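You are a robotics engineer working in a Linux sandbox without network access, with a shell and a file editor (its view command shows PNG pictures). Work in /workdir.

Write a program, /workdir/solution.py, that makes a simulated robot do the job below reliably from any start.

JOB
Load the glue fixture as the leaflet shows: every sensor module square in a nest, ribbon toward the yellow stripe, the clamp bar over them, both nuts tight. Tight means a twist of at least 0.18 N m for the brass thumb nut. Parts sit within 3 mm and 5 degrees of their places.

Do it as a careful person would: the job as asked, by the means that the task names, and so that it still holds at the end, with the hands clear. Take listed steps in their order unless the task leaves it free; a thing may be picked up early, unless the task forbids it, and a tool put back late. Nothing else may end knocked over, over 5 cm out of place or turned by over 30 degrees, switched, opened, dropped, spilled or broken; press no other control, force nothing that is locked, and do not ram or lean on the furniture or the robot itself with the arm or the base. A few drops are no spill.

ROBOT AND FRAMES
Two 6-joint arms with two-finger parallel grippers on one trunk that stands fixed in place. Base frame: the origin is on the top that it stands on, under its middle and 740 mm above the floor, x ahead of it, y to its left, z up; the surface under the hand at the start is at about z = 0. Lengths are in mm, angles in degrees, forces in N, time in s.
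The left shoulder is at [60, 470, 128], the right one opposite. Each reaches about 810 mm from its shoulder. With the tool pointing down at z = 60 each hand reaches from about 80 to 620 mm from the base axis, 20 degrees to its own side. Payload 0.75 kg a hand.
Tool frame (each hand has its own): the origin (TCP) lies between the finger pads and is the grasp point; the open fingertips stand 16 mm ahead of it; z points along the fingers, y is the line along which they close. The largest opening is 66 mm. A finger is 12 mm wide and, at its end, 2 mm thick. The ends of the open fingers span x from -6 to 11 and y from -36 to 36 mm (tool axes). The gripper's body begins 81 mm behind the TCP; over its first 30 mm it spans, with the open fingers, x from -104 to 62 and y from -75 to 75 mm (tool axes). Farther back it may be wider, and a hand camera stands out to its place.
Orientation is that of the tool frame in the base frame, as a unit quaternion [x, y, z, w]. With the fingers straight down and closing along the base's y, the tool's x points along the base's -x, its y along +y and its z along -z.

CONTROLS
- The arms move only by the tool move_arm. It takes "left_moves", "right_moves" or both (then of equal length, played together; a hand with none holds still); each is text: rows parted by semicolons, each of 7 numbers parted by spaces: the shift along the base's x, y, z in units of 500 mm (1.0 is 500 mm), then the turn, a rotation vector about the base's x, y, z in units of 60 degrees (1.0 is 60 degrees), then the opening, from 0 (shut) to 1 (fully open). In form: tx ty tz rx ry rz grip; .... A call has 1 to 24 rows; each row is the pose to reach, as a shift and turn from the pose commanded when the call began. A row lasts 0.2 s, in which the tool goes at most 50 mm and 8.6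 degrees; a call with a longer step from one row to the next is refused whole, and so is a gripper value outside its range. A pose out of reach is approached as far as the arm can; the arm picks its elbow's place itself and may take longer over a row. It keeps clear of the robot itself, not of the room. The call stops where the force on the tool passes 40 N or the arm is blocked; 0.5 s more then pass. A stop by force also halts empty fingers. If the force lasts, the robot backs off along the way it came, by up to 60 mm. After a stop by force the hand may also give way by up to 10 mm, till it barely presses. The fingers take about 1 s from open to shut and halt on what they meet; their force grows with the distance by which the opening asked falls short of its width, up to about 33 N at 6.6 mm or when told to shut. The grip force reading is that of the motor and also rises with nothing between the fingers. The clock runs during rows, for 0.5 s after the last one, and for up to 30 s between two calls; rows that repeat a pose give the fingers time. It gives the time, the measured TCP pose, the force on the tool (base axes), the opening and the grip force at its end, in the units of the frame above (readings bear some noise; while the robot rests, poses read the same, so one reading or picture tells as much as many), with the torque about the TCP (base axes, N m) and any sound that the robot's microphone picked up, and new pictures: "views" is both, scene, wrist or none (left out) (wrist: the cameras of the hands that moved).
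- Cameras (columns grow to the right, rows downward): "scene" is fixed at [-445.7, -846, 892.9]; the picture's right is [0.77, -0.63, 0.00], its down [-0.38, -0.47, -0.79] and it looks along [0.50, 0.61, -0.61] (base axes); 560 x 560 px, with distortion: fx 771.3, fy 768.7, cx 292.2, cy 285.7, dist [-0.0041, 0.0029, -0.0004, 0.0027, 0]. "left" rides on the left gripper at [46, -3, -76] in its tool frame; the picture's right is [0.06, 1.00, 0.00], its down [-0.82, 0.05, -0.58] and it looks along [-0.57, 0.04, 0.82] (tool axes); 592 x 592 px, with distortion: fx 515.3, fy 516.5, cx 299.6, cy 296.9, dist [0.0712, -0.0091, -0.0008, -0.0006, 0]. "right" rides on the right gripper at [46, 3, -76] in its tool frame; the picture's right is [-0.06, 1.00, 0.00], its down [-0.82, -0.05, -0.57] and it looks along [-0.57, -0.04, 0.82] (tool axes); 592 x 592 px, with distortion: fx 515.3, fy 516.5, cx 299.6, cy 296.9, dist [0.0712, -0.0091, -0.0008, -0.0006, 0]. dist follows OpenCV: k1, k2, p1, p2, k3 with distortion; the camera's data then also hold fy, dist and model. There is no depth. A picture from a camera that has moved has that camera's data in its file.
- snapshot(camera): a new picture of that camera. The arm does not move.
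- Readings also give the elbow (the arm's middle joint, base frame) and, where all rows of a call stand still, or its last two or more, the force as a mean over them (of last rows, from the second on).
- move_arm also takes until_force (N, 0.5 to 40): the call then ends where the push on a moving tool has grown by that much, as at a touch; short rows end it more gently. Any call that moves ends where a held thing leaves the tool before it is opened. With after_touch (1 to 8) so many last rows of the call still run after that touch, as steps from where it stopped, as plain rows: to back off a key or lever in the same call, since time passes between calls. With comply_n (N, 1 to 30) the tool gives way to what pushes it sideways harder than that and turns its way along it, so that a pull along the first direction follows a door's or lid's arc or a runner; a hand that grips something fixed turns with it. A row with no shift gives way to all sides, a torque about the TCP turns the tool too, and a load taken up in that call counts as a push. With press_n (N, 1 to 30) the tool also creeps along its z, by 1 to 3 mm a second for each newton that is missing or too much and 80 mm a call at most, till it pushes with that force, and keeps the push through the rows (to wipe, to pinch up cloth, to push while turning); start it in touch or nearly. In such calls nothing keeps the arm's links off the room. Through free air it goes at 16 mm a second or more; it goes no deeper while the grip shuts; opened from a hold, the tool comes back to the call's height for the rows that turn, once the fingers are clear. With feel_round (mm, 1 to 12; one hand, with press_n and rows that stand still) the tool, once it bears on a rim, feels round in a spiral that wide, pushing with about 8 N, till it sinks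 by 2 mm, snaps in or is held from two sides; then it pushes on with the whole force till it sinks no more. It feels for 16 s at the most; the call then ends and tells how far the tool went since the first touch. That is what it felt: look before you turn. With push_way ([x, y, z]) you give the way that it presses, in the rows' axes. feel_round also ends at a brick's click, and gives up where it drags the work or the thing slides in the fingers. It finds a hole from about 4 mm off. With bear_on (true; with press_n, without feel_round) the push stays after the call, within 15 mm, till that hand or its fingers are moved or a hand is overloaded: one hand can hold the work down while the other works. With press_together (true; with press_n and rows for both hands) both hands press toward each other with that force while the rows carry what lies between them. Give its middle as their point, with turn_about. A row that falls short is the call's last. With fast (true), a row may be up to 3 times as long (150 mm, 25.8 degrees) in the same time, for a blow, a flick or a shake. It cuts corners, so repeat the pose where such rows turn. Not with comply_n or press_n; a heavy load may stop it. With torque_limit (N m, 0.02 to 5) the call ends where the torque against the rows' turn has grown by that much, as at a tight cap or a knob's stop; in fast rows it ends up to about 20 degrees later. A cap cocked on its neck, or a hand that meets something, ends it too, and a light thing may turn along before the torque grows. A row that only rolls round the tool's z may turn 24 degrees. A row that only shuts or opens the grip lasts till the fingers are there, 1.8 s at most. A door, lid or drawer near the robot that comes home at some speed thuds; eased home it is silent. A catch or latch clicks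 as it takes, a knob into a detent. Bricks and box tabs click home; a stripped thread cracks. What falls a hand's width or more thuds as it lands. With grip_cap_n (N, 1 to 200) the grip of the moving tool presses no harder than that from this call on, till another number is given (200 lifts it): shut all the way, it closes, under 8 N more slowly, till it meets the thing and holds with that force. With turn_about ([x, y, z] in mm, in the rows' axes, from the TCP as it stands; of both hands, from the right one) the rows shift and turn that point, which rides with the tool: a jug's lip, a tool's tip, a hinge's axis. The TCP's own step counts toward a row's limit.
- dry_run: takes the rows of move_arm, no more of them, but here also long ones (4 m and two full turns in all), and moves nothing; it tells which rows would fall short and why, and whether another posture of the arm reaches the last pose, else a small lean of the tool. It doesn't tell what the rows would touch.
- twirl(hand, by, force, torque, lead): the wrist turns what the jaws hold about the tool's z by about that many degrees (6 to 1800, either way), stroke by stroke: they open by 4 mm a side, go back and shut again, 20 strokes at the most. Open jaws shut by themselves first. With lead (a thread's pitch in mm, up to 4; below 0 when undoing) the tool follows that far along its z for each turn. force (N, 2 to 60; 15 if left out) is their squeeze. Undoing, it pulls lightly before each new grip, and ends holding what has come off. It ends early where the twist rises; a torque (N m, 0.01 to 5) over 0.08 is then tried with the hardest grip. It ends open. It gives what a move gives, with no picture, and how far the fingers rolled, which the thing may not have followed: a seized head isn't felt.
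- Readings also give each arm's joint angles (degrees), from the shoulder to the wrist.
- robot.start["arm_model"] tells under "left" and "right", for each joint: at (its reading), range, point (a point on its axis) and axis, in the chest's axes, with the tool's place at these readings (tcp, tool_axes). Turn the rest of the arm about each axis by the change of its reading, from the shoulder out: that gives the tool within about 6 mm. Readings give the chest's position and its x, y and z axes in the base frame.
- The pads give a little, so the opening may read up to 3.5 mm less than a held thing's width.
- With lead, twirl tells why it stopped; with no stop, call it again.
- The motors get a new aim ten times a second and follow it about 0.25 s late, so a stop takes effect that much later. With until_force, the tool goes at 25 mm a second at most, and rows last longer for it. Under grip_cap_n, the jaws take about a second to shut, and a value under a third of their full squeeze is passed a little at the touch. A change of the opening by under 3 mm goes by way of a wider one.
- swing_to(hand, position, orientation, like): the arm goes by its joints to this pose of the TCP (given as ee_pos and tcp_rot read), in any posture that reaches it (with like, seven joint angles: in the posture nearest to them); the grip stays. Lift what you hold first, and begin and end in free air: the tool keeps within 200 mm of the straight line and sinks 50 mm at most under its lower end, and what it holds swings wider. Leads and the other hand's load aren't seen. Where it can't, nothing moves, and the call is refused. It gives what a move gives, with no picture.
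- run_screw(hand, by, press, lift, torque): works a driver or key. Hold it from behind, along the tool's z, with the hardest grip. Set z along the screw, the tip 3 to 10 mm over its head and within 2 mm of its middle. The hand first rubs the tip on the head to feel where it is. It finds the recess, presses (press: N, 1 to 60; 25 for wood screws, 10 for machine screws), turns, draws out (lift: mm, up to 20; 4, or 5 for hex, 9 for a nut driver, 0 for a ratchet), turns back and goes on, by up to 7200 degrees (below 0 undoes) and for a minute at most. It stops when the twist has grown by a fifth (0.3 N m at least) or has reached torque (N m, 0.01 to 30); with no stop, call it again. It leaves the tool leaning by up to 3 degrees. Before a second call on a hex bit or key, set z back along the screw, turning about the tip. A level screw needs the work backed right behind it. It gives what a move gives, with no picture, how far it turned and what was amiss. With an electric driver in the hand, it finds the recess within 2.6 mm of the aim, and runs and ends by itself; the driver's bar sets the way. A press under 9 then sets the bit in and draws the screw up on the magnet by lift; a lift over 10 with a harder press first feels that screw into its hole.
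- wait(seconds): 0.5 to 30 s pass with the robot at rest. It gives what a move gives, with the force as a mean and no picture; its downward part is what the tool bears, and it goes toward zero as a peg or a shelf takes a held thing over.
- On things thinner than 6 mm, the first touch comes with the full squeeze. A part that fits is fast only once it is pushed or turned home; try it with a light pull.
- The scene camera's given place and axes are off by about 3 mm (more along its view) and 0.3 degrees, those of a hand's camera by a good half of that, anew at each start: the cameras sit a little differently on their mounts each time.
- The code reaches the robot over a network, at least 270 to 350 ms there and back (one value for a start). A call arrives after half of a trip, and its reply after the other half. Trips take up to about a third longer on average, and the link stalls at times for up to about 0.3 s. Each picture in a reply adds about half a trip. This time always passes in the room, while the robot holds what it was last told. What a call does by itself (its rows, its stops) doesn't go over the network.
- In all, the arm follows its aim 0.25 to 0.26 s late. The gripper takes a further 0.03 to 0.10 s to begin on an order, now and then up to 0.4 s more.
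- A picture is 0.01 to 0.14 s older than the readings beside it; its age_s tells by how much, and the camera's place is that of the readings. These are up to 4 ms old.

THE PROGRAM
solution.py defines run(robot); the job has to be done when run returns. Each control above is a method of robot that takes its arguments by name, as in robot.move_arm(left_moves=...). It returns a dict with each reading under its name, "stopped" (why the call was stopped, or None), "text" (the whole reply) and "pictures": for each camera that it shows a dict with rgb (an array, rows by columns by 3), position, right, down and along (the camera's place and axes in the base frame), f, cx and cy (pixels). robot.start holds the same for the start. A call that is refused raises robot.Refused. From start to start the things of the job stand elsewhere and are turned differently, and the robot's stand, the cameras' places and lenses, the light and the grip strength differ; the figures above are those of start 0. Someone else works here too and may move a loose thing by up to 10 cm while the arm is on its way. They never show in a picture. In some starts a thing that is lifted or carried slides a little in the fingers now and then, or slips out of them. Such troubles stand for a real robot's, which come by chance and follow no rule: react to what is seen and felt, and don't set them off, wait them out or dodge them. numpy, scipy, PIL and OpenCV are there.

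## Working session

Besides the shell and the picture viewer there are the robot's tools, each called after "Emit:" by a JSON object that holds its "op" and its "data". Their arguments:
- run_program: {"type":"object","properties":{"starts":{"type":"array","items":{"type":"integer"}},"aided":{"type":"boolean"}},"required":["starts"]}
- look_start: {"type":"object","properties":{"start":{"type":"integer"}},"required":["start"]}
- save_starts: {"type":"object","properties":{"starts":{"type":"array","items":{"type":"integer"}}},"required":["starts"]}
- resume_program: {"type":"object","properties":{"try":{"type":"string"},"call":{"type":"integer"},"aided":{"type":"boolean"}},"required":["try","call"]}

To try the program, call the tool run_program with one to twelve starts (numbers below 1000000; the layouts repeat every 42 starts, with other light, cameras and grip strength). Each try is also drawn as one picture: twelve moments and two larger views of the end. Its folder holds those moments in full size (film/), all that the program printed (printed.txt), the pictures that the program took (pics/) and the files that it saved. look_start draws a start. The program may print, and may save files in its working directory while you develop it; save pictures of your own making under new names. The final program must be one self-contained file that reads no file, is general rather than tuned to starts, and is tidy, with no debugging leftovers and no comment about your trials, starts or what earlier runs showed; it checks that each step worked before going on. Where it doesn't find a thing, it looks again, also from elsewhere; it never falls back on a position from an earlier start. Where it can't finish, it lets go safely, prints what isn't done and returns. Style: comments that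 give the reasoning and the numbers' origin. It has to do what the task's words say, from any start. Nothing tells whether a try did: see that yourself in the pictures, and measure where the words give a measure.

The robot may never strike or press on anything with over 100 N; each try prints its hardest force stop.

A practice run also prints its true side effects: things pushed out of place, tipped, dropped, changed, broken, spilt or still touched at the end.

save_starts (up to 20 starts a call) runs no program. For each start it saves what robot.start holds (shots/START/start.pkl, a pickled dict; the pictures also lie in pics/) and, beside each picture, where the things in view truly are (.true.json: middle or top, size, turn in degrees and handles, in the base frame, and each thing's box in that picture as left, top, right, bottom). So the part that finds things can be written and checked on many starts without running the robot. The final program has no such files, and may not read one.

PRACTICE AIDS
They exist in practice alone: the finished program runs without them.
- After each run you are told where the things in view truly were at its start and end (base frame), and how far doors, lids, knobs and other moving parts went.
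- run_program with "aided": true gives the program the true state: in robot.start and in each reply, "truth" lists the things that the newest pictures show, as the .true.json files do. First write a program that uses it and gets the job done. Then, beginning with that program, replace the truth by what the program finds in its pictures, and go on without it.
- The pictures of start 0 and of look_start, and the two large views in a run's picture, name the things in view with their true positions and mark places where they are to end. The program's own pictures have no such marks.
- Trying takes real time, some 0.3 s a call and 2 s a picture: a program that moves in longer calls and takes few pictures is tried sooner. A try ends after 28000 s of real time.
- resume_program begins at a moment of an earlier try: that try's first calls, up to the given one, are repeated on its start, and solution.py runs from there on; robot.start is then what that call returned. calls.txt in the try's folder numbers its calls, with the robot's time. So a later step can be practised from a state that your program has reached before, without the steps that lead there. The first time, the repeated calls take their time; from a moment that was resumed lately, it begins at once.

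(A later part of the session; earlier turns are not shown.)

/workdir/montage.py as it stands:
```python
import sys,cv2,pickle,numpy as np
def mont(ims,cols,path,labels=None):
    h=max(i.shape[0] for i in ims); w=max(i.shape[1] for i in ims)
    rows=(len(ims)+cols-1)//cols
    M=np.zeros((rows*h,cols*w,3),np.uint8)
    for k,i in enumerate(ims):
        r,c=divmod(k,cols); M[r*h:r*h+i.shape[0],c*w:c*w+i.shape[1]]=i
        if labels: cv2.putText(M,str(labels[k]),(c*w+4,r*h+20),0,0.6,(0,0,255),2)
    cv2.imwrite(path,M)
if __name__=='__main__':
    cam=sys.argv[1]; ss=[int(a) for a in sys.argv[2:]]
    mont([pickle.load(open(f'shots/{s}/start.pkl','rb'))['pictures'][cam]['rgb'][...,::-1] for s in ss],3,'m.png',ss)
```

View /workdir/m.png

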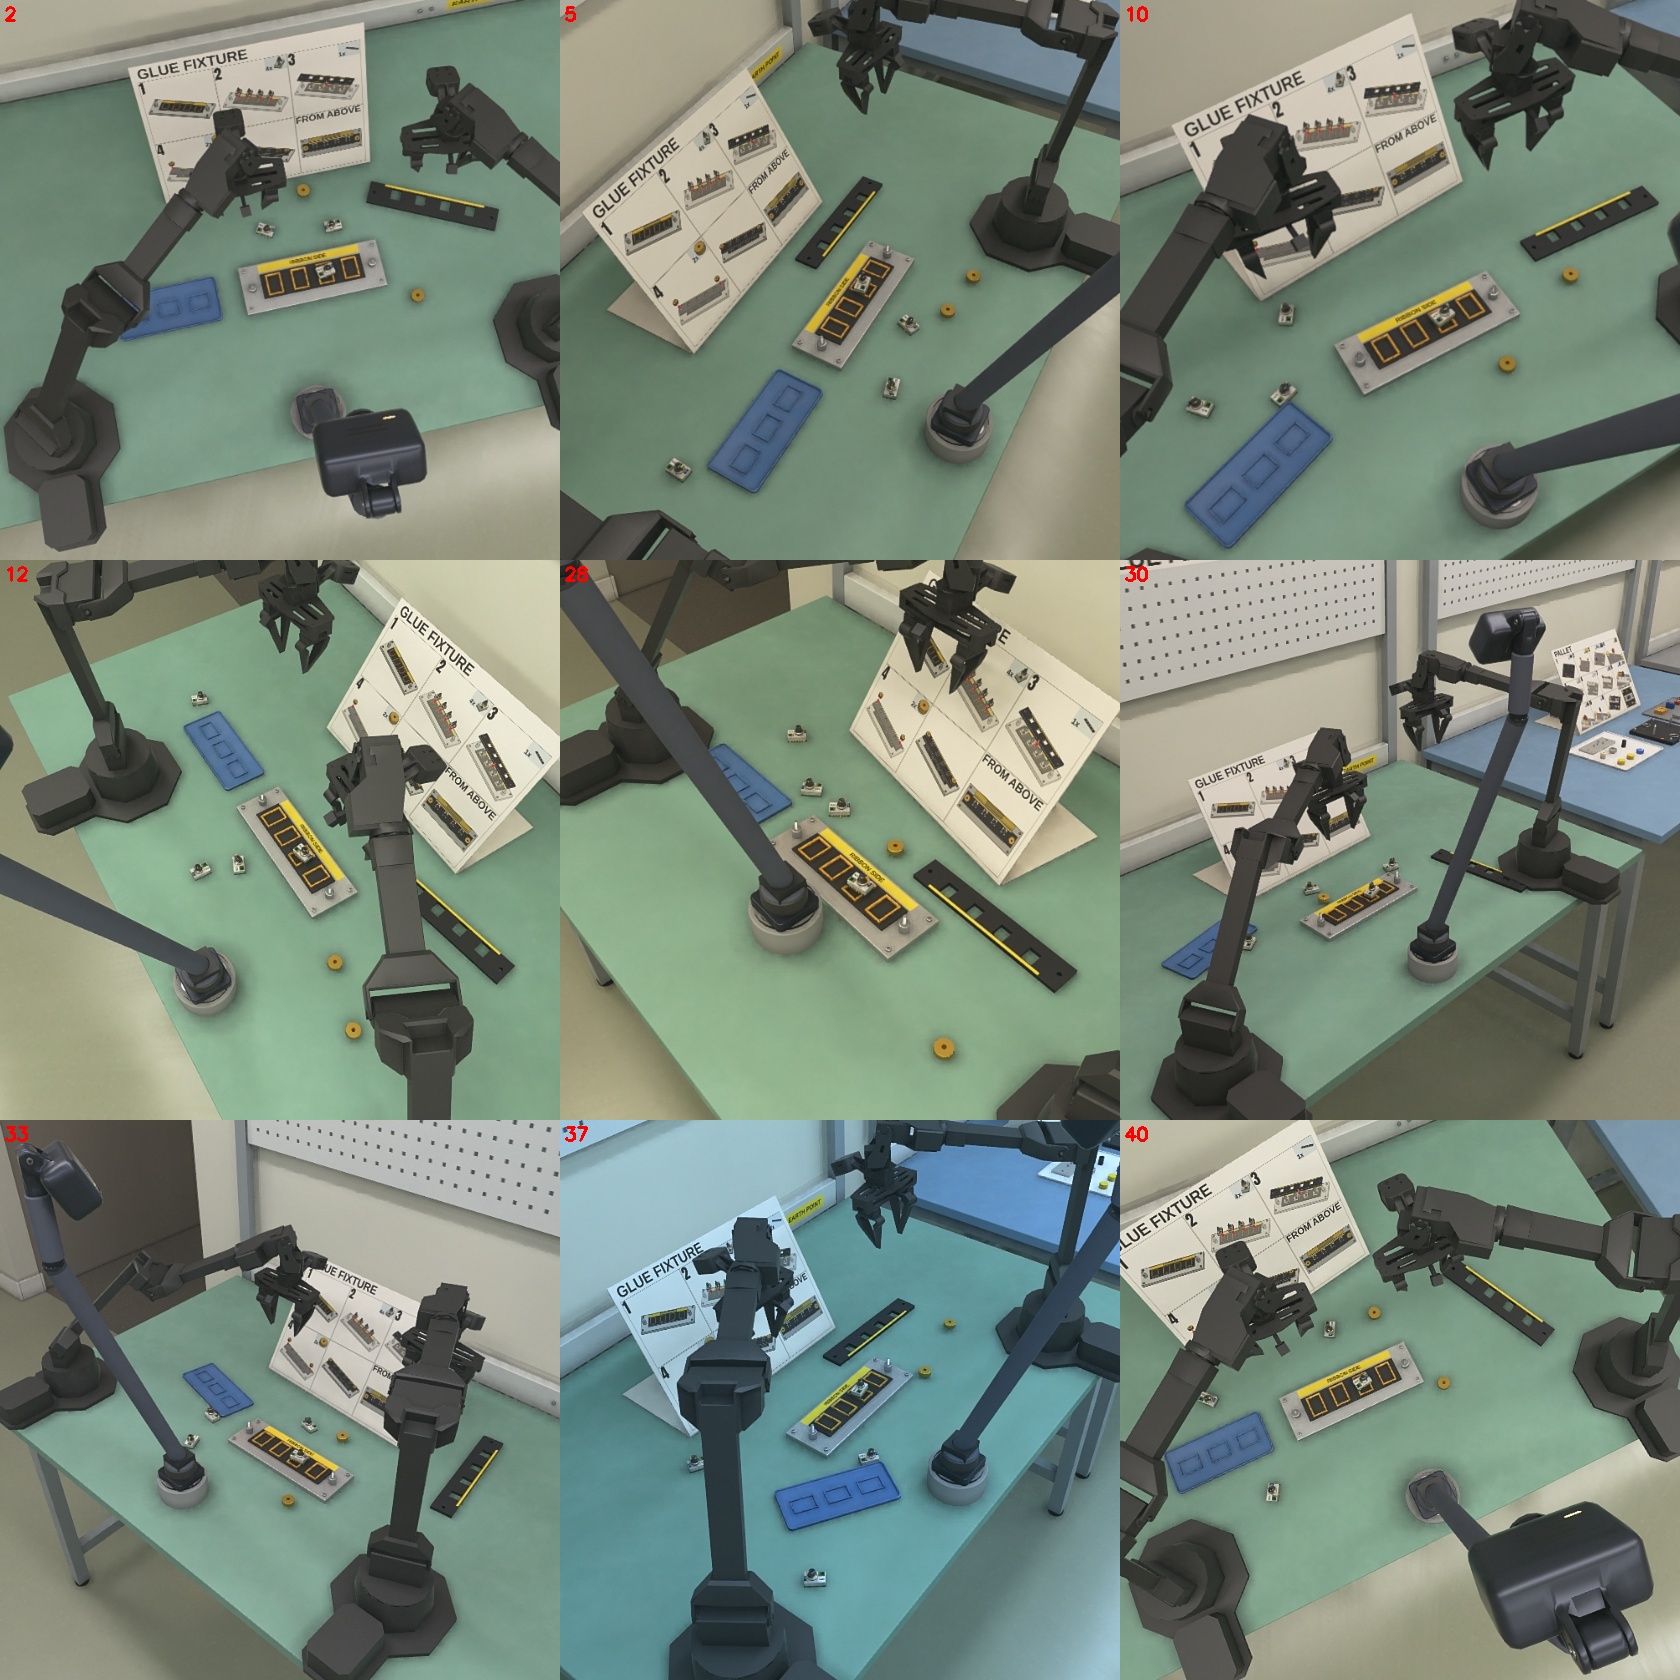

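```bash
cd /workdir; cat > solution.py <<'E'
import numpy as np, pickle
from scipy.spatial.transform import Rotation as Rot
DOWN=np.diag([-1.,1,-1])
def pose(yaw,pitch=0):
    return Rot.from_euler('z',yaw,degrees=True).as_matrix()@Rot.from_euler('y',pitch,degrees=True).as_matrix()@DOWN
def run(robot):
    log=[robot.start]
    cmd={h:[np.array(robot.start[h+'_ee_pos']),DOWN.copy()] for h in ('left','right')}
    def go(h,p,R,grip=1,views='wrist'):
        p0,R0=cmd[h]; d=np.array(p)-p0; w=Rot.from_matrix(R@R0.T).as_rotvec(degrees=True)
        n=int(max(np.linalg.norm(d)/40,np.linalg.norm(w)/8,1))+1
        rows=[np.r_[d/500*k/n,w/60*k/n,grip] for k in range(1,n+1)]
        rows+=rows[-1:]*2
        r=robot.move_arm(**{h+'_moves':';'.join(' '.join('%.5f'%v for v in x) for x in rows)},views=views)
        cmd[h]=[np.array(p,float),R]
        Rm=Rot.from_quat(r[h+'_tcp_rot']).as_matrix()
        print(h,p,'err',np.round(np.array(r[h+'_ee_pos'])-p,1),np.round(Rot.from_matrix(Rm@R.T).as_rotvec(degrees=True),1),r[h+'_wrist_force'],r['stopped'],r[h+'_joint angles'])
        r['cmd']=(h,np.array(p,float),R); log.append(r); return r
    r=go('right',[250,-300,250],pose(0))
    print(r['text']); print(r.keys()); print(r.get('truth'))
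    go('left',[330,150,230],pose(0,-35))
    go('left',[330,0,230],pose(0,-35))
    go('left',[240,50,200],pose(0,25))
    go('left',[220,50,150],pose(0,0))
    go('left',[262,24,90],pose(0,0))
    go('left',[262,24,90],pose(-45,0))
    go('left',[262,24,90],pose(-90,0))
    go('left',[262,160,90],pose(-90,0))
    go('left',[262,160,70],pose(0,0))
    go('left',[350,141,90],pose(0,0))
    go('left',[372,141,50],pose(-33,0))
    go('left',[300,300,200],pose(0,0))
    go('right',[139,-277,150],pose(38,0))
    go('right',[139,-277,60],pose(38,0))
    go('right',[300,-200,100],pose(0,0))
    go('right',[360,-101,50],pose(0,0))
    go('right',[260,-60,80],pose(0,0))
    pickle.dump(log,open('log.pkl','wb'))
E
```

```text
(no output)
```

Emit:
{"op": "run_program", "data": {"starts": [0], "aided": true}}

```text
start 0: the program ran to its end; ended at 44 s after 18 calls; force stops 0; side effects: none; picture: runs/005_start0/film.png
truly, at the start (base frame, mm): sensor module middle [411.0, 350.0, 14.0], turned 154.0 degrees; sensor module middle [387.0, 274.0, 14.0], turned 154.0 degrees; sensor module middle [372.0, 141.0, 14.0], turned 147.0 degrees; sensor module middle [262.0, 24.0, 33.0], turned -81.0 degrees; clamp bar middle [139.0, -277.0, 4.0], turned -52.0 degrees; brass thumb nut middle [399.0, -199.0, 8.0], turned -47.0 degrees; brass thumb nut middle [369.0, -101.0, 8.0], turned 11.0 degrees; blue carrier tray middle [260.0, 335.0, 4.0], turned -90.0 degrees; leaflet middle [580.0, 61.0, 133.0], turned -88.0 degrees
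truly, at the end (base frame, mm): sensor module middle [411.0, 350.0, 14.0], turned 154.0 degrees; sensor module middle [387.0, 274.0, 14.0], turned 154.0 degrees; sensor module middle [372.0, 141.0, 14.0], turned 147.0 degrees; sensor module middle [262.0, 24.0, 33.0], turned -81.0 degrees; clamp bar middle [139.0, -277.0, 4.0], turned -52.0 degrees; brass thumb nut middle [399.0, -199.0, 8.0], turned -47.0 degrees; brass thumb nut middle [369.0, -101.0, 8.0], turned 11.0 degrees; blue carrier tray middle [260.0, 335.0, 4.0], turned -90.0 degrees; leaflet middle [580.0, 61.0, 133.0], turned -88.0 degrees
e': 'brass thumb nut', 'centre': [369.0, -101.0, 8.0], 'size': [26.0, 26.0, 15.0], 'yaw': 11.0, 'tilt': 0, 'foot_top_z': [0.0, 15.0]}, {'name': 'blue carrier tray', 'centre': [260.0, 335.0, 4.0], 'size': [200.0, 90.0, 8.0], 'yaw': -90.0, 'tilt': 0, 'foot_top_z': [0.0, 8.0]}, {'name': 'leaflet', 'centre': [580.0, 61.0, 133.0], 'size': [420.0, 193.0, 265.0], 'yaw': -88.0, 'tilt': 0, 'foot_top_z': [0.0, 265.0]}]
left [330, 150, 230] err [ 0.  -1.7 -4.6] [ 1.6  1.  -0.4] [3.7, -6.8, 1.9] None [64.0, 0.9, 0.0, 96.0, -32.7, 71.1, 70.7]
left [330, 0, 230] err [-1.6  0.7 -3.4] [ 1.2  0.6 -0.2] [-4.3, 11.6, -4.0] None [71.7, 29.3, 0.0, 54.8, -32.8, 85.5, 70.6]
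left [240, 50, 200] err [-0.3 -1.1  3.6] [ 0.3 -0.3 -0.1] [0.5, -1.8, 1.5] None [58.0, 29.2, 0.0, 56.2, 21.7, 107.3, 62.2]
left [220, 50, 150] err [-0.8 -0.3 -7.8] [ 1.7  0.6 -0.6] [4.1, -10.0, 1.6] None [69.2, 20.2, 0.0, 78.9, 0.0, 82.8, 68.6]
left [262, 24, 90] err [-4.3  4.7 -0.1] [ 1.3  0.6 -0.1] [-3.7, 8.6, -0.8] None [65.9, 29.0, 0.0, 74.9, 0.0, 77.6, 65.7]
left [262, 24, 90] err [-2.9  2.8 -0.8] [ 1.1  0.5 -0.2] [-2.4, 5.7, -0.6] None [65.8, 29.4, 0.0, 74.4, 0.0, 77.5, 20.7]
left [262, 24, 90] err [-2.7  2.3 -0.7] [ 1.1  0.6 -0. ] [-3.5, 6.4, 0.6] None [65.8, 29.4, 0.0, 74.3, 0.1, 77.5, -24.3]
left [262, 160, 90] err [-2.9  0.4 -2.5] [ 1.3  1.  -0. ] [4.3, -5.8, 0.0] None [57.2, 8.4, 0.0, 107.0, 0.1, 66.2, -32.8]
left [262, 160, 70] err [-0.2  0.   4.4] [ 0.2  0.1 -0.5] [1.0, -1.3, 3.4] None [56.9, 9.0, 0.0, 109.0, 0.0, 62.2, 56.3]
left [350, 141, 90] err [-3.4  2.9  0.5] [ 0.6  0.6 -0.2] [-5.5, 4.9, -1.4] None [48.7, 19.1, 0.0, 90.7, 0.0, 71.0, 48.4]
left [372, 141, 50] err [-5.3  3.9 -0.6] [0.9 0.7 0.1] [-6.2, 5.8, -0.5] None [46.7, 24.6, 0.0, 90.5, -0.1, 66.1, 13.8]
left [300, 300, 200] err [ 0.2 -0.8  0.2] [ 0.6  0.6 -0.6] [4.7, -3.7, 0.9] None [35.5, -11.3, 0.0, 107.7, -0.1, 84.4, 34.9]
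right [139, -277, 150] err [-0.2 -2.6  7.3] [-0.5  0.5  0.1] [1.0, 3.9, 2.7] None [67.3, -27.2, 0.0, 129.7, 0.2, 78.2, 29.1]
right [139, -277, 60] err [-2.5 -1.9  8.2] [-0.   0.1  0.1] [0.7, 0.9, 3.7] None [68.1, -19.9, 0.0, 142.8, 0.1, 57.3, 29.8]
right [300, -200, 100] err [-3.  -2.7  0.7] [-0.2  0.3  0.6] [-4.7, -4.6, -2.6] None [48.3, 4.8, 0.0, 109.1, 0.3, 66.6, 47.6]
right [360, -101, 50] err [-3.1 -4.4  0.9] [-0.3  0.5  0.5] [-6.2, -7.1, -0.6] None [50.8, 28.3, 0.0, 83.9, 0.2, 68.4, 50.2]
right [260, -60, 80] err [-0.4 -0.7 -3.6] [-1.1  0.7  0.5] [4.7, 8.5, -1.9] None [63.9, 24.3, 0.0, 85.4, 0.1, 71.8, 63.4]
```

```bash
cd /workdir; ls runs/005_start0 runs/005_start0/pics; head -c 3000 runs/005_start0/printed.txt; cat runs/005_start0/calls.txt | cut -c1-200 | head -5; python3 -c "
from montage import *
import glob
fs=sorted(glob.glob('runs/005_start0/pics/*.png'))
fs=[f for f in fs if '000_' not in f]
mont([cv2.imread(f) for f in fs[:9]],3,'m.png',[f[-13:] for f in fs[:9]])
mont([cv2.imread(f) for f in fs[9:]],3,'m2.png',[f[-13:] for f in fs[9:]])
"
```

```text
runs/005_start0:
calls.txt
film
film.png
log.pkl
pics
printed.txt
solution.py

runs/005_start0/pics:
000_left.json
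000_left.png
000_right.json
000_right.png
000_scene.json
000_scene.png
001_right.json
001_right.png
002_left.json
002_left.png
003_left.json
003_left.png
005_left.json
005_left.png
006_left.json
006_left.png
007_left.json
007_left.png
009_left.json
009_left.png
010_left.json
010_left.png
011_left.json
011_left.png
013_left.json
013_left.png
014_left.json
014_left.png
016_left.json
016_left.png
017_left.json
017_left.png
018_right.json
018_right.png
020_right.json
020_right.png
021_right.json
021_right.png
022_right.json
022_right.png
024_right.json
024_right.png
right [250, -300, 250] err [1.4 4.2 6. ] [-0.2  0.3  0.2] [3.4, 3.8, 2.3] None [42.2, -18.5, 0.0, 103.8, 0.2, 95.1, 41.9]
time_s: 2.6
left_ee_pos: [303.1, 182.3, 250.4]
left_tcp_rot: [0.002, 1.0, 0.007, -0.004]
left_wrist_force: [0.4, -0.7, 0.9]
left_mean force: [0.36, -0.13, -0.02]
left_moment: [-0.02, 0.06, 0.01]
left_width: 65.9
left_grasp_force: 0.1
left_joint angles: [49.9, 4.1, 0.0, 80.7, -0.1, 96.2, 49.6]
left_elbow: [112.7, 406.7, 424.0]
right_ee_pos: [251.4, -295.8, 256.0]
right_tcp_rot: [-0.002, 1.0, -0.002, -0.003]
right_wrist_force: [3.4, 3.8, 2.3]
right_mean force: [3.41, 3.38, 2.53]
right_moment: [0.14, -0.09, 0.01]
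right_width: 65.9
right_grasp_force: 0.1
right_joint angles: [42.2, -18.5, 0.0, 103.8, 0.2, 95.1, 41.9]
right_elbow: [30.0, -496.5, 432.0]
right joints allow a turn about the tool's z of: [130.0, -210.0]
chest position: [0.1, 0.1, 128.0]
chest axes: [[1.0, 0.0, 0.0], [0.0, 1.0, 0.0], [0.0, 0.0, 1.0]]
dict_keys(['stopped', 'text', 'time_s', 'left_ee_pos', 'left_tcp_rot', 'left_wrist_force', 'left_mean force', 'left_moment', 'left_width', 'left_grasp_force', 'left_joint angles', 'left_elbow', 'right_ee_pos', 'right_tcp_rot', 'right_wrist_force', 'right_mean force', 'right_moment', 'right_width', 'right_grasp_force', 'right_joint angles', 'right_elbow', "right joints allow a turn about the tool's z of", 'chest position', 'chest axes', 'truth', 'pictures', 'cmd'])
[{'name': 'sensor module', 'centre': [411.0, 350.0, 14.0], 'size': [34.0, 22.0, 27.0], 'yaw': 154.0, 'tilt': 0, 'foot_top_z': [0.0, 27.0]}, {'name': 'sensor module', 'centre': [387.0, 274.0, 14.0], 'size': [34.0, 22.0, 27.0], 'yaw': 154.0, 'tilt': 0, 'foot_top_z': [0.0, 27.0]}, {'name': 'sensor module', 'centre': [372.0, 141.0, 14.0], 'size': [34.0, 22.0, 27.0], 'yaw': 147.0, 'tilt': 0, 'foot_top_z': [0.0, 27.0]}, {'name': 'sensor module', 'centre': [262.0, 24.0, 33.0], 'size': [34.0, 22.0, 27.0], 'yaw': -81.0, 'tilt': 0, 'foot_top_z': [20.0, 47.0]}, {'name': 'clamp bar', 'centre': [139.0, -277.0, 4.0], 'size': [260.0, 46.0, 8.0], 'yaw': -52.0, 'tilt': 0, 'foot_top_z': [0.0, 8.0]}, {'name': 'brass thumb nut', 'centre': [399.0, -199.0, 8.0], 'size': [26.0, 26.0, 15.0], 'yaw': -47.0, 'tilt': 0, 'foot_top_z': [0.0, 15.0]}, {'name': 'brass thumb nut', 'centre': [369.0, -101.0, 8.0], 'size': [26.0, 26.0, 15.0], 'yaw': 11.0, 'tilt': 0, 'foot_top_z': [0.0, 15.0]}, {'name': 'blue carrier tray', 'centre': [260.0, 335.0, 4.0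], 'size': [200.0, 90.0, 8.0], 'yaw': -90.0, 'tilt': 0, 'foot_top_z': [0.0, 8.0]}, {'name': 'leaflet', 'centre': [580.0, 61.0, 133.0], 'size': [420.0, 193.0, 265.0], 'yaw': -88.0, 'tilt': 0, 'foot_top_z': [0.0, 265.0]}]
left [330, 150, 230] err [ 0.  -1.7 -4.6] [ 1.6  1.  -0.4] [3.7, -6.8, 1.9] None [64.0, 0.9, 0.0, 96.0, -32.7, 71.1, 70.7]
left [330, 0, 230] err [-1.6  0.7 -3.4] [ 1.2  0.6 -0.2] [-4.3, 11.6, -4.0] None [71.7, 29.3, 0.0, 54.8, -32.8, 85.5, 70.6]
left [240, 50, 200] err [-0.3 -1.1  3.6] [ 0.3 -0.3 -0.1] [0.5, -1.8, 1.5] None [58.0, 29.2, 01 2.6 s move_arm
2 4.9 s move_arm
3 7.1 s move_arm
4 10.1 s move_arm
5 12.2 s move_arm
```

View /workdir/m.png

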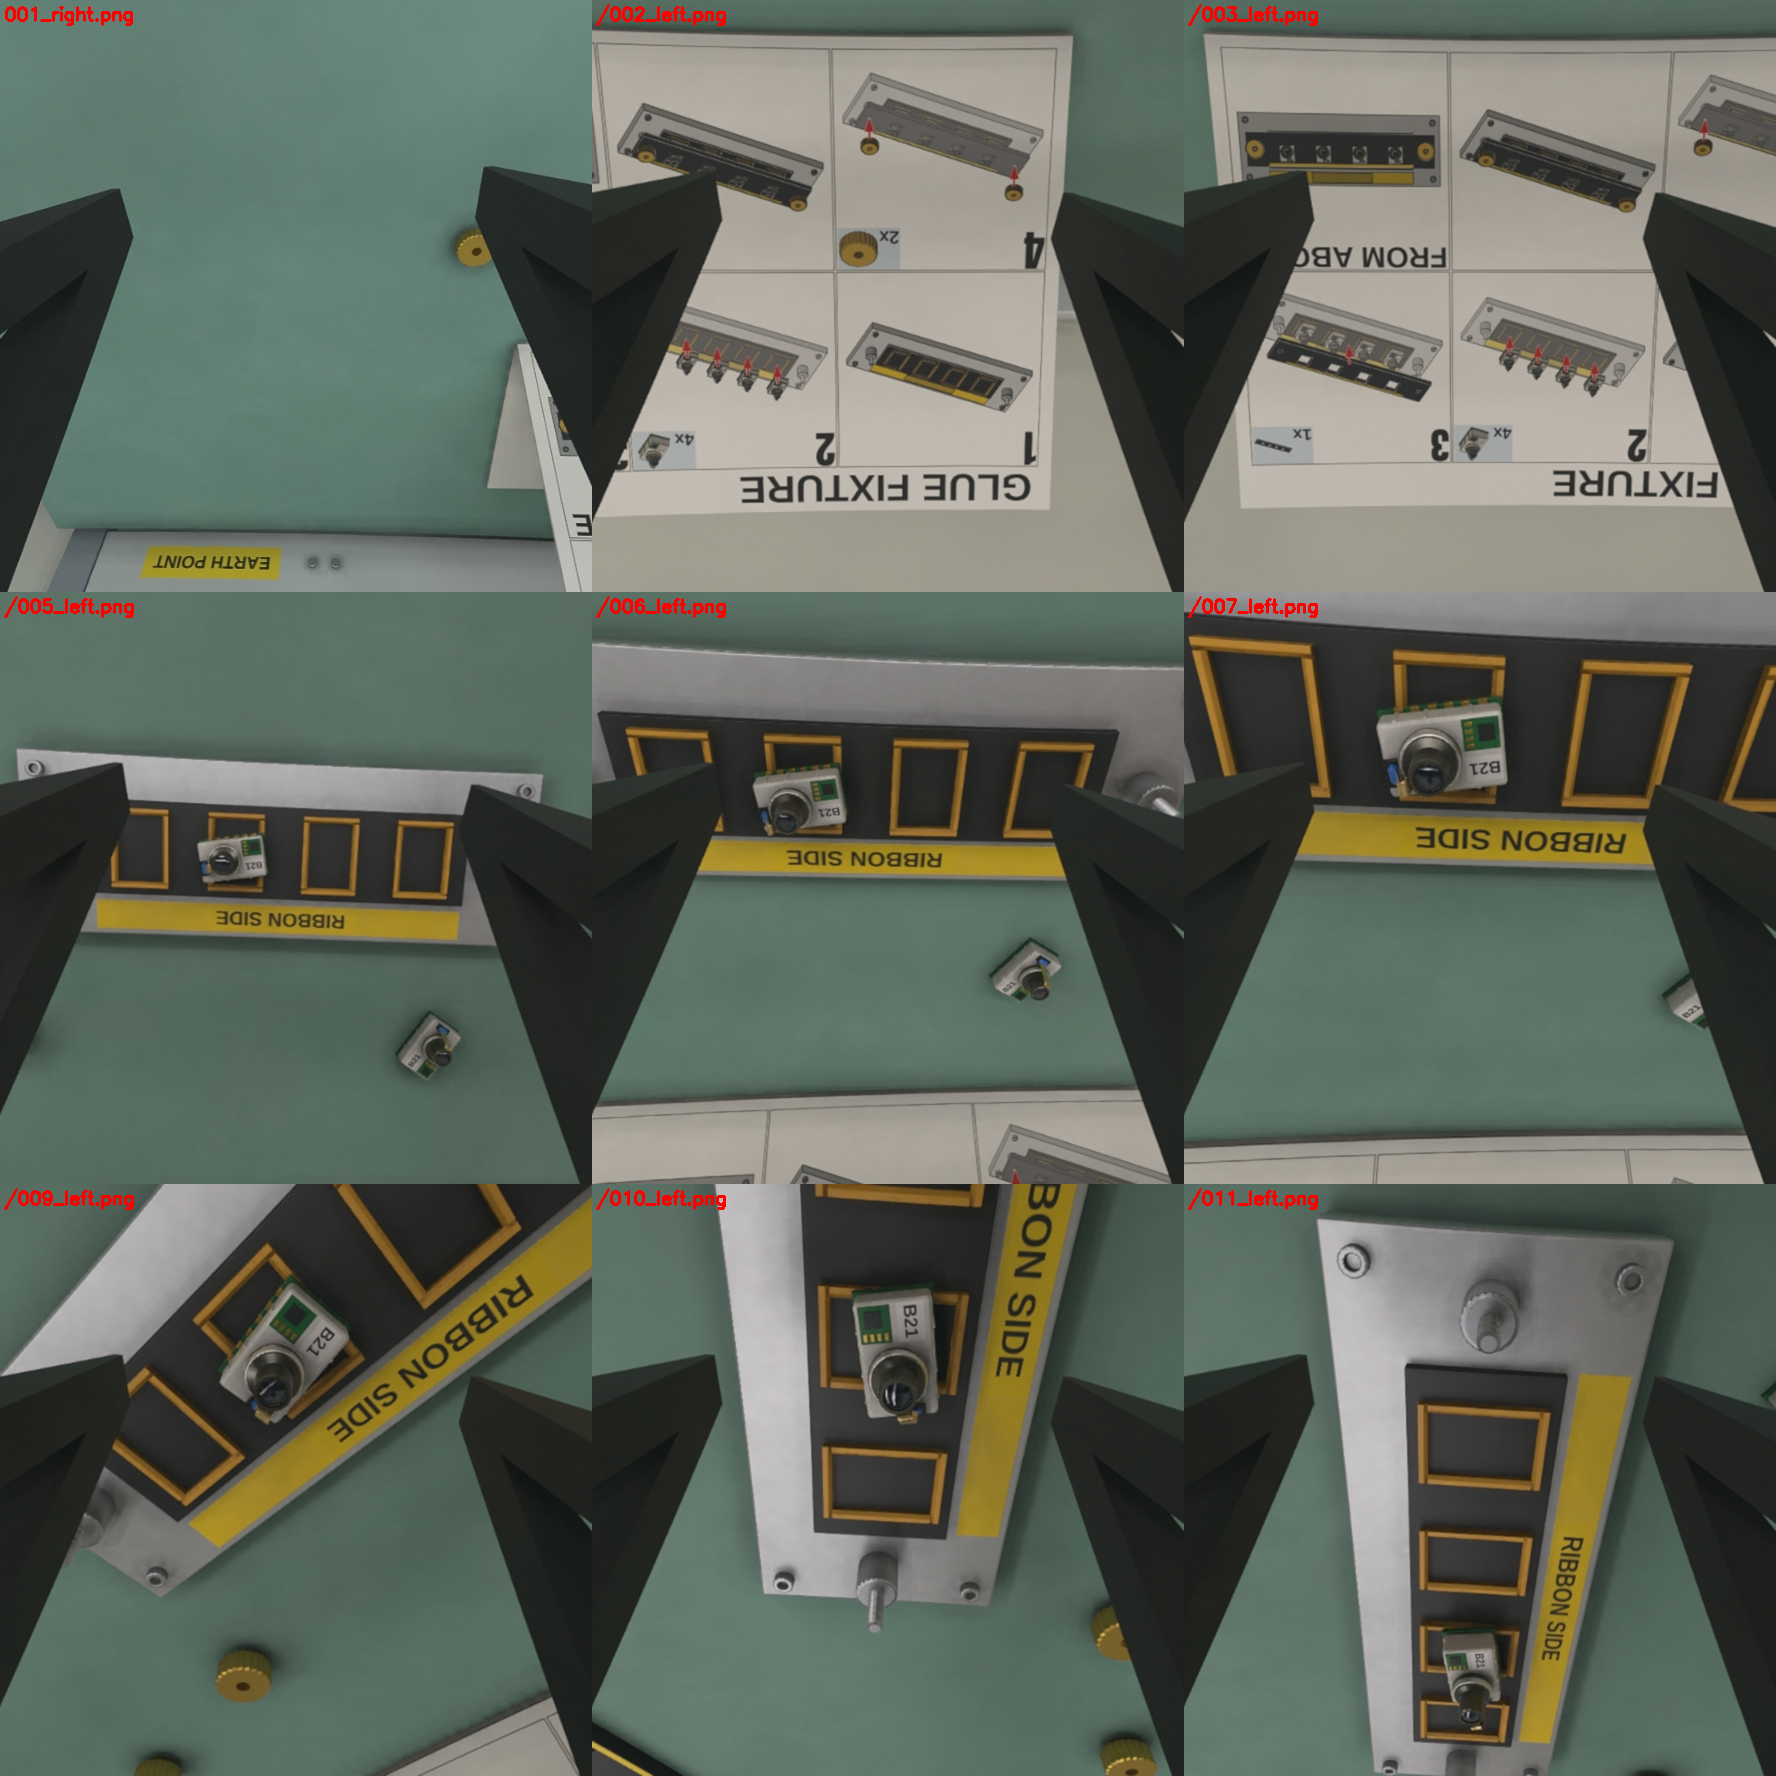

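View /workdir/m2.png

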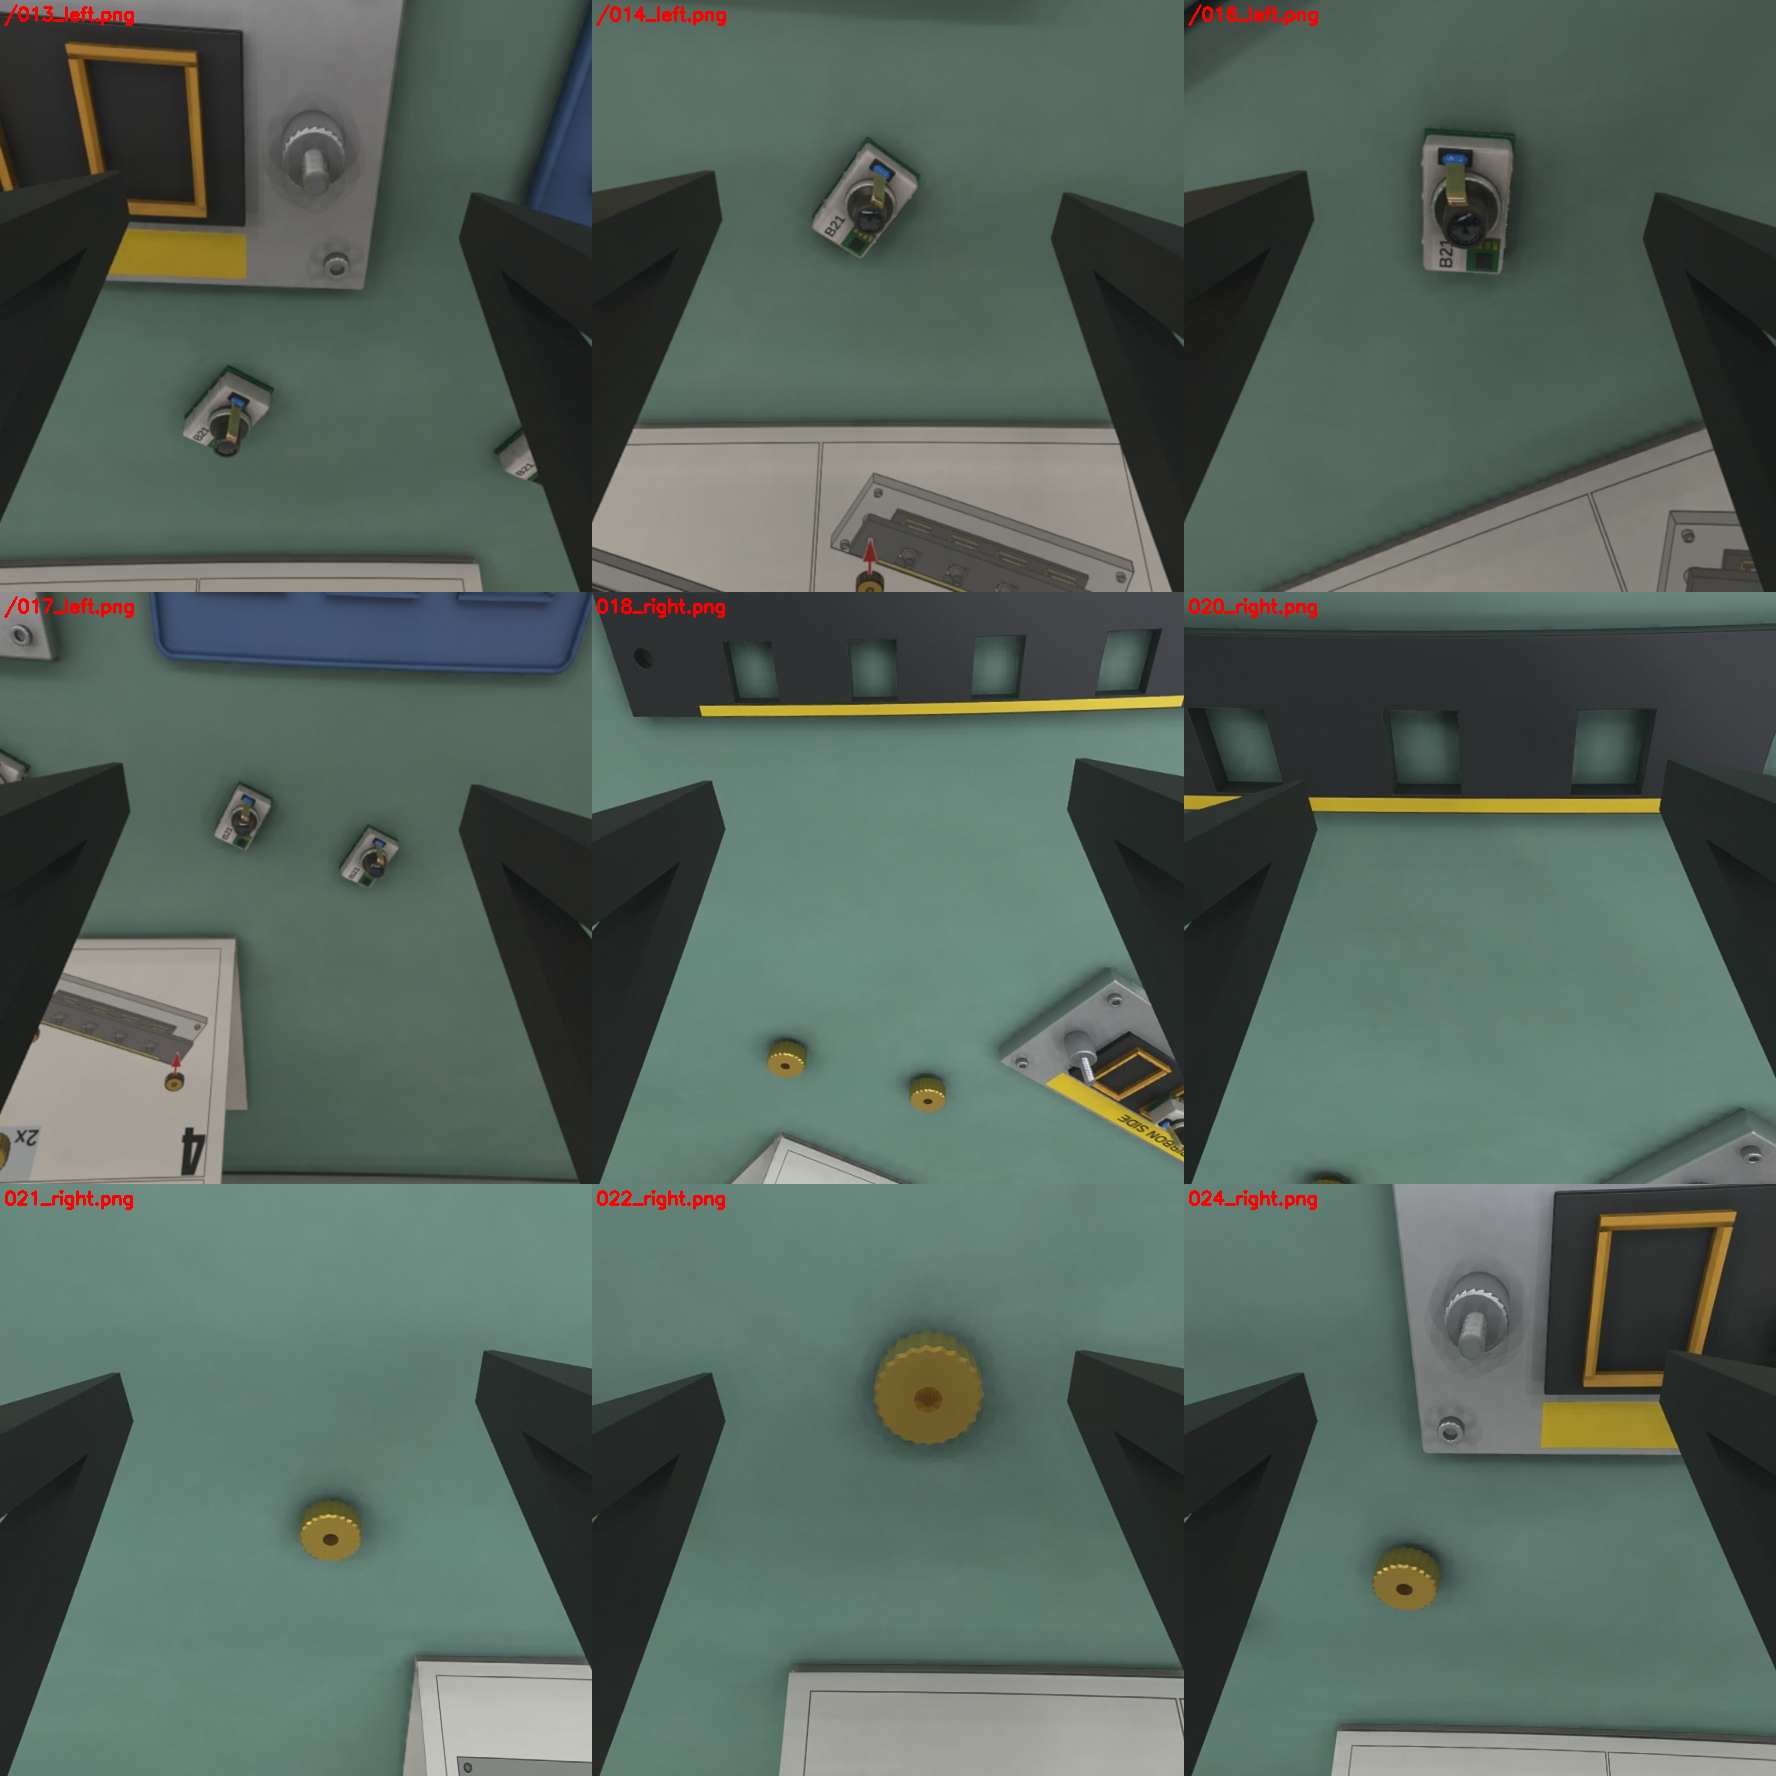

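```bash
cd /workdir; python3 -c "
from montage import *
P='runs/005_start0/pics/'
def cr(f,x,y,r,flip=False):
    i=cv2.imread(P+f); i=cv2.getRectSubPix(i,(2*r,2*r),(x,y)); i=cv2.resize(i,(560,560),interpolation=cv2.INTER_CUBIC)
    i=np.clip(255*(i/255.)**0.75*1.15,0,255).astype(np.uint8)
    return i[::-1,::-1] if flip else i
mont([cr('016_left.png',285,200,90),cr('007_left.png',258,155,90),cr('009_left.png',285,165,90),cr('010_left.png',305,170,90),cr('013_left.png',230,410,60),cr('011_left.png',285,495,70),cr('003_left.png',155,150,110,1),cr('003_left.png',370,350,110,1),cr('003_left.png',170,350,110,1)],3,'m.png')
"
```

```text
(no output)
```

View /workdir/m.png

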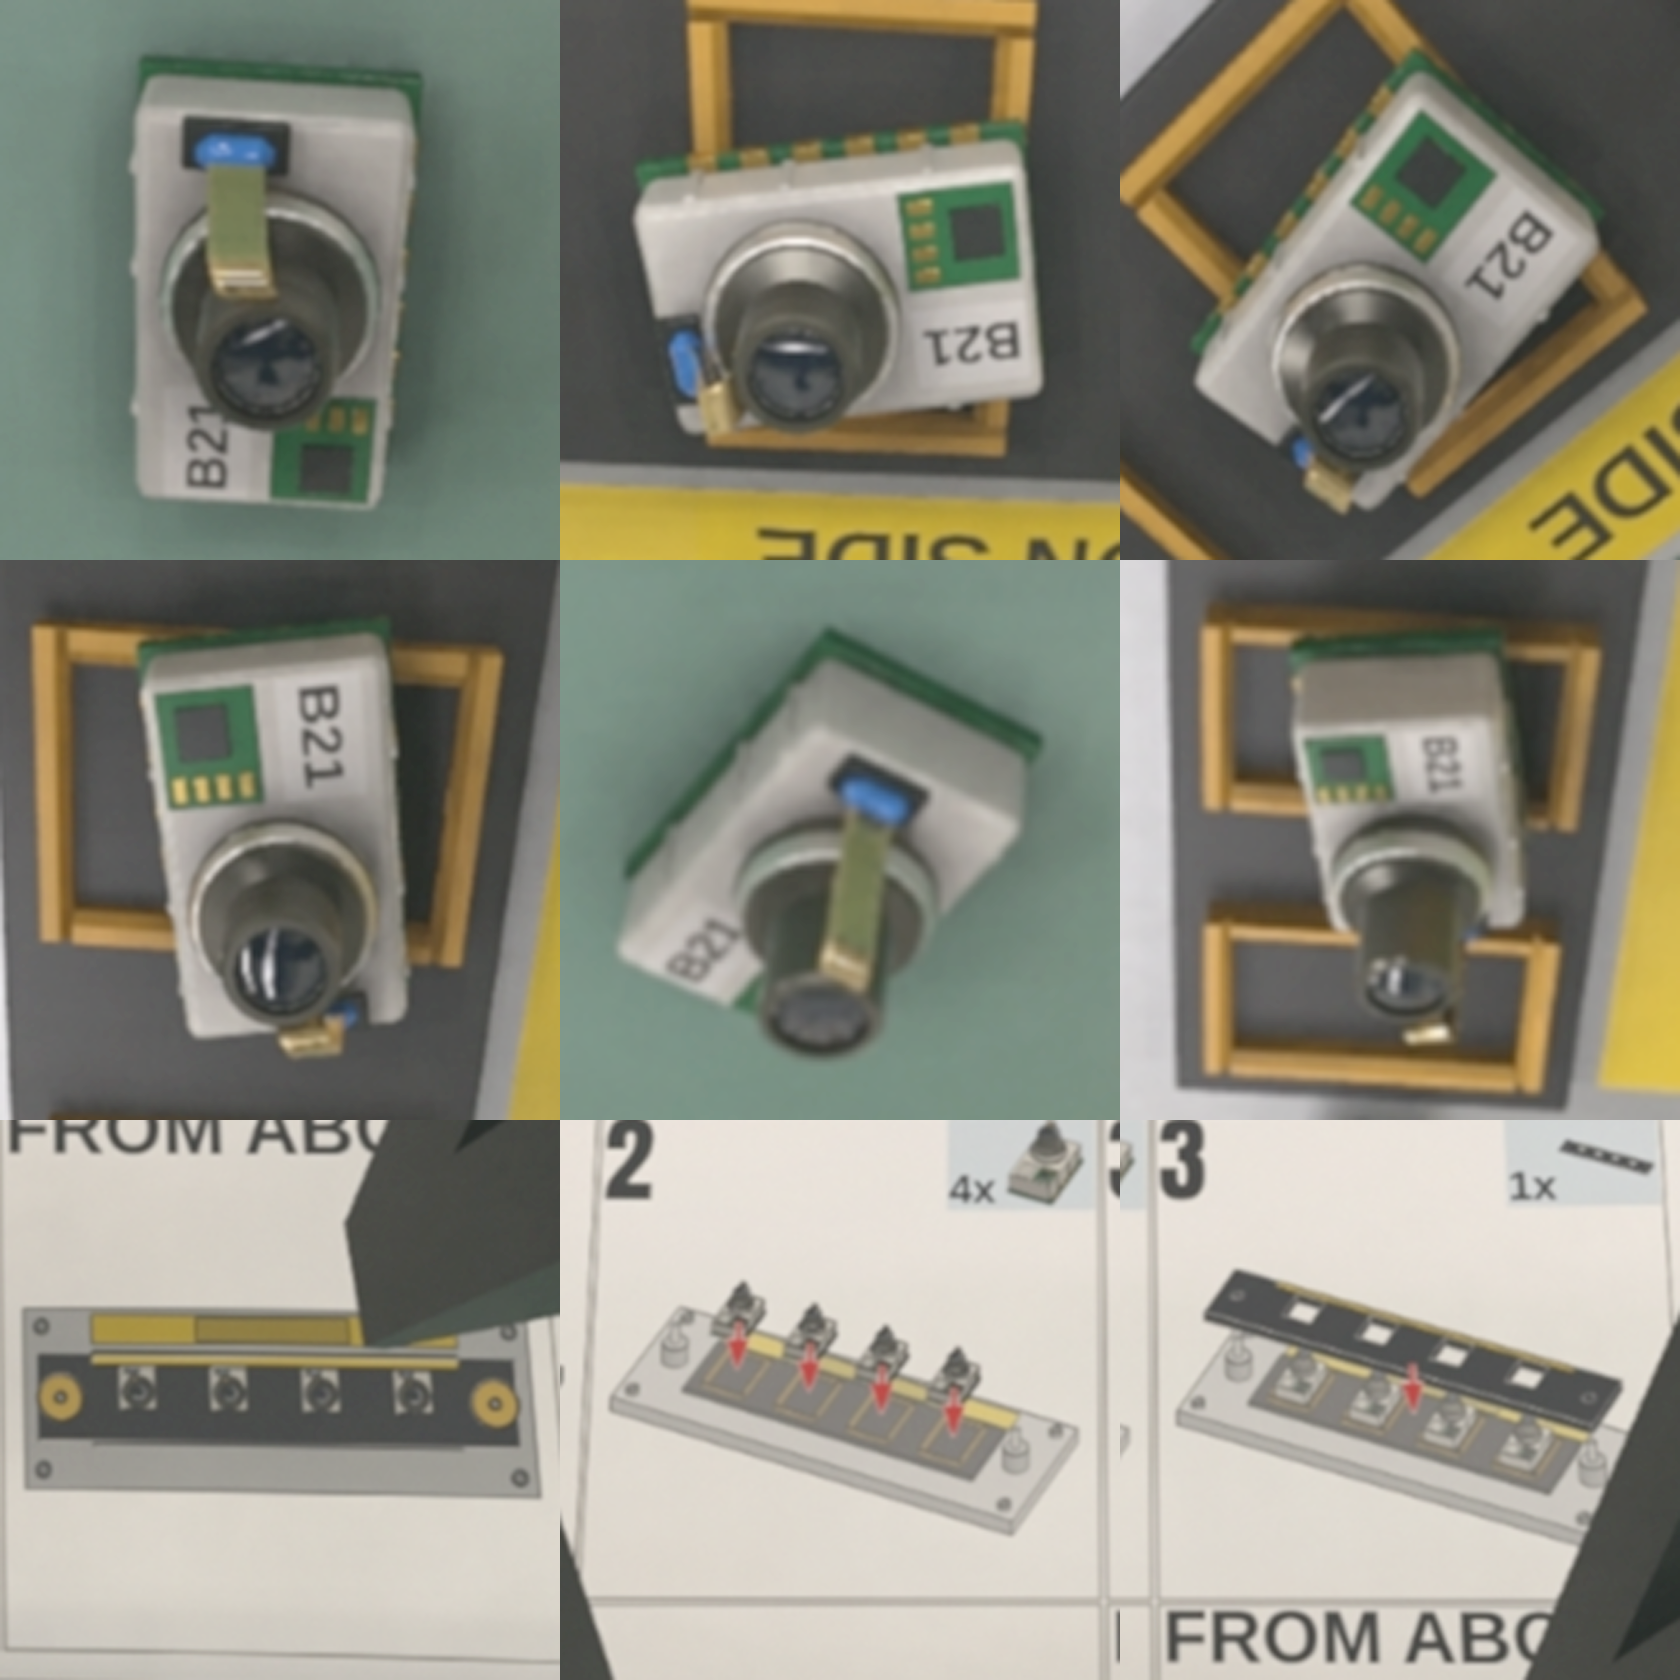

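```bash
cd /workdir; cat > dev.py <<'E'
import cv2,pickle,json,numpy as np
from scipy.spatial.transform import Rotation as Rot
from montage import mont
class Cam:
    def __init__(s,p):
        s.rgb=p['rgb']; s.t=np.array(p['position'],float)
        R=np.array([p['right'],p['down'],p['along']],float).T
        u,_,v=np.linalg.svd(R); s.R=u@v
        s.K=np.array([[p['f'],0,p['cx']],[0,p.get('fy',p['f']),p['cy']],[0,0,1]]); s.d=np.array(p['dist'],float)
    def proj(s,P,R=None,t=None):
        R=s.R if R is None else R; t=s.t if t is None else t
        X=(np.asarray(P,float)-t)@R; x=X[...,0]/X[...,2]; y=X[...,1]/X[...,2]; r=x*x+y*y
        k1,k2,p1,p2,k3=s.d; g=1+r*(k1+r*(k2+r*k3))
        return np.stack([s.K[0,0]*(x*g+2*p1*x*y+p2*(r+2*x*x))+s.K[0,2],s.K[1,1]*(y*g+p1*(r+2*y*y)+2*p2*x*y)+s.K[1,2]],-1)
    def ray(s,uv):
        n=cv2.undistortPoints(np.array(uv,float).reshape(-1,1,2),s.K,s.d).reshape(-1,2)
        return np.c_[n,np.ones(len(n))]@s.R.T
    def back(s,uv,z):
        r=s.ray(uv); return s.t+r*((z-s.t[2])/r[:,2])[:,None]
    def ortho(s,x0,x1,y0,y1,z,res):
        xs=np.arange(x1,x0,-res); ys=np.arange(y1,y0,-res)
        X,Y=np.meshgrid(xs,ys,indexing='ij'); uv=s.proj(np.stack([X,Y,np.full_like(X,z)],-1)).astype(np.float32)
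        return cv2.remap(s.rgb,uv[...,0],uv[...,1],cv2.INTER_CUBIC)
def start(s): return pickle.load(open(f'shots/{s}/start.pkl','rb'))
def truth(s):
    th={}
    for c in ['scene','left','right']:
        for t in json.load(open(f'shots/{s}/pics/000_{c}.true.json'))['things']:
            th[(t['name'],tuple(t['centre']))]=t
    return list(th.values())
def zoom(rgb,x0,y0,w,k,grid=10):
    i=cv2.resize(rgb[y0:y0+w,x0:x0+w,::-1],None,fx=k,fy=k,interpolation=cv2.INTER_CUBIC)
    i=np.clip(255*(i/255.)**0.75*1.1,0,255).astype(np.uint8)
    for a in range(0,w,grid):
        if (x0+a)%(grid*2)==0 or True:
            cv2.line(i,(int((a+.5)*k),0),(int((a+.5)*k),6),(0,0,255)); cv2.line(i,(0,int((a+.5)*k)),(6,int((a+.5)*k)),(0,0,255))
            if a%(grid*2)==0:
                cv2.putText(i,str(x0+a),(int(a*k),18),0,0.35,(0,0,255)); cv2.putText(i,str(y0+a),(8,int(a*k)+6),0,0.35,(0,0,255))
    return i
E
python3 -c "
from dev import *
acc=[]
for s in range(42):
    m=[t for t in truth(s) if t['name']=='sensor module' and t['centre'][2]>25][0]['centre']
    fx=round((m[0]-10)/50)*50+10; fy=round((m[1]+26)/50)*50
    c=Cam(start(s)['pictures']['scene'])
    acc.append(c.ortho(fx-80,fx+80,fy-170,fy+170,15,0.25))
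mont([a[::2,::2,::-1] for a in acc[:12]],2,'m.png',range(12))
cv2.imwrite('m2.png',np.median(acc,0).astype(np.uint8)[...,::-1])
"
```

```text
(no output)
```

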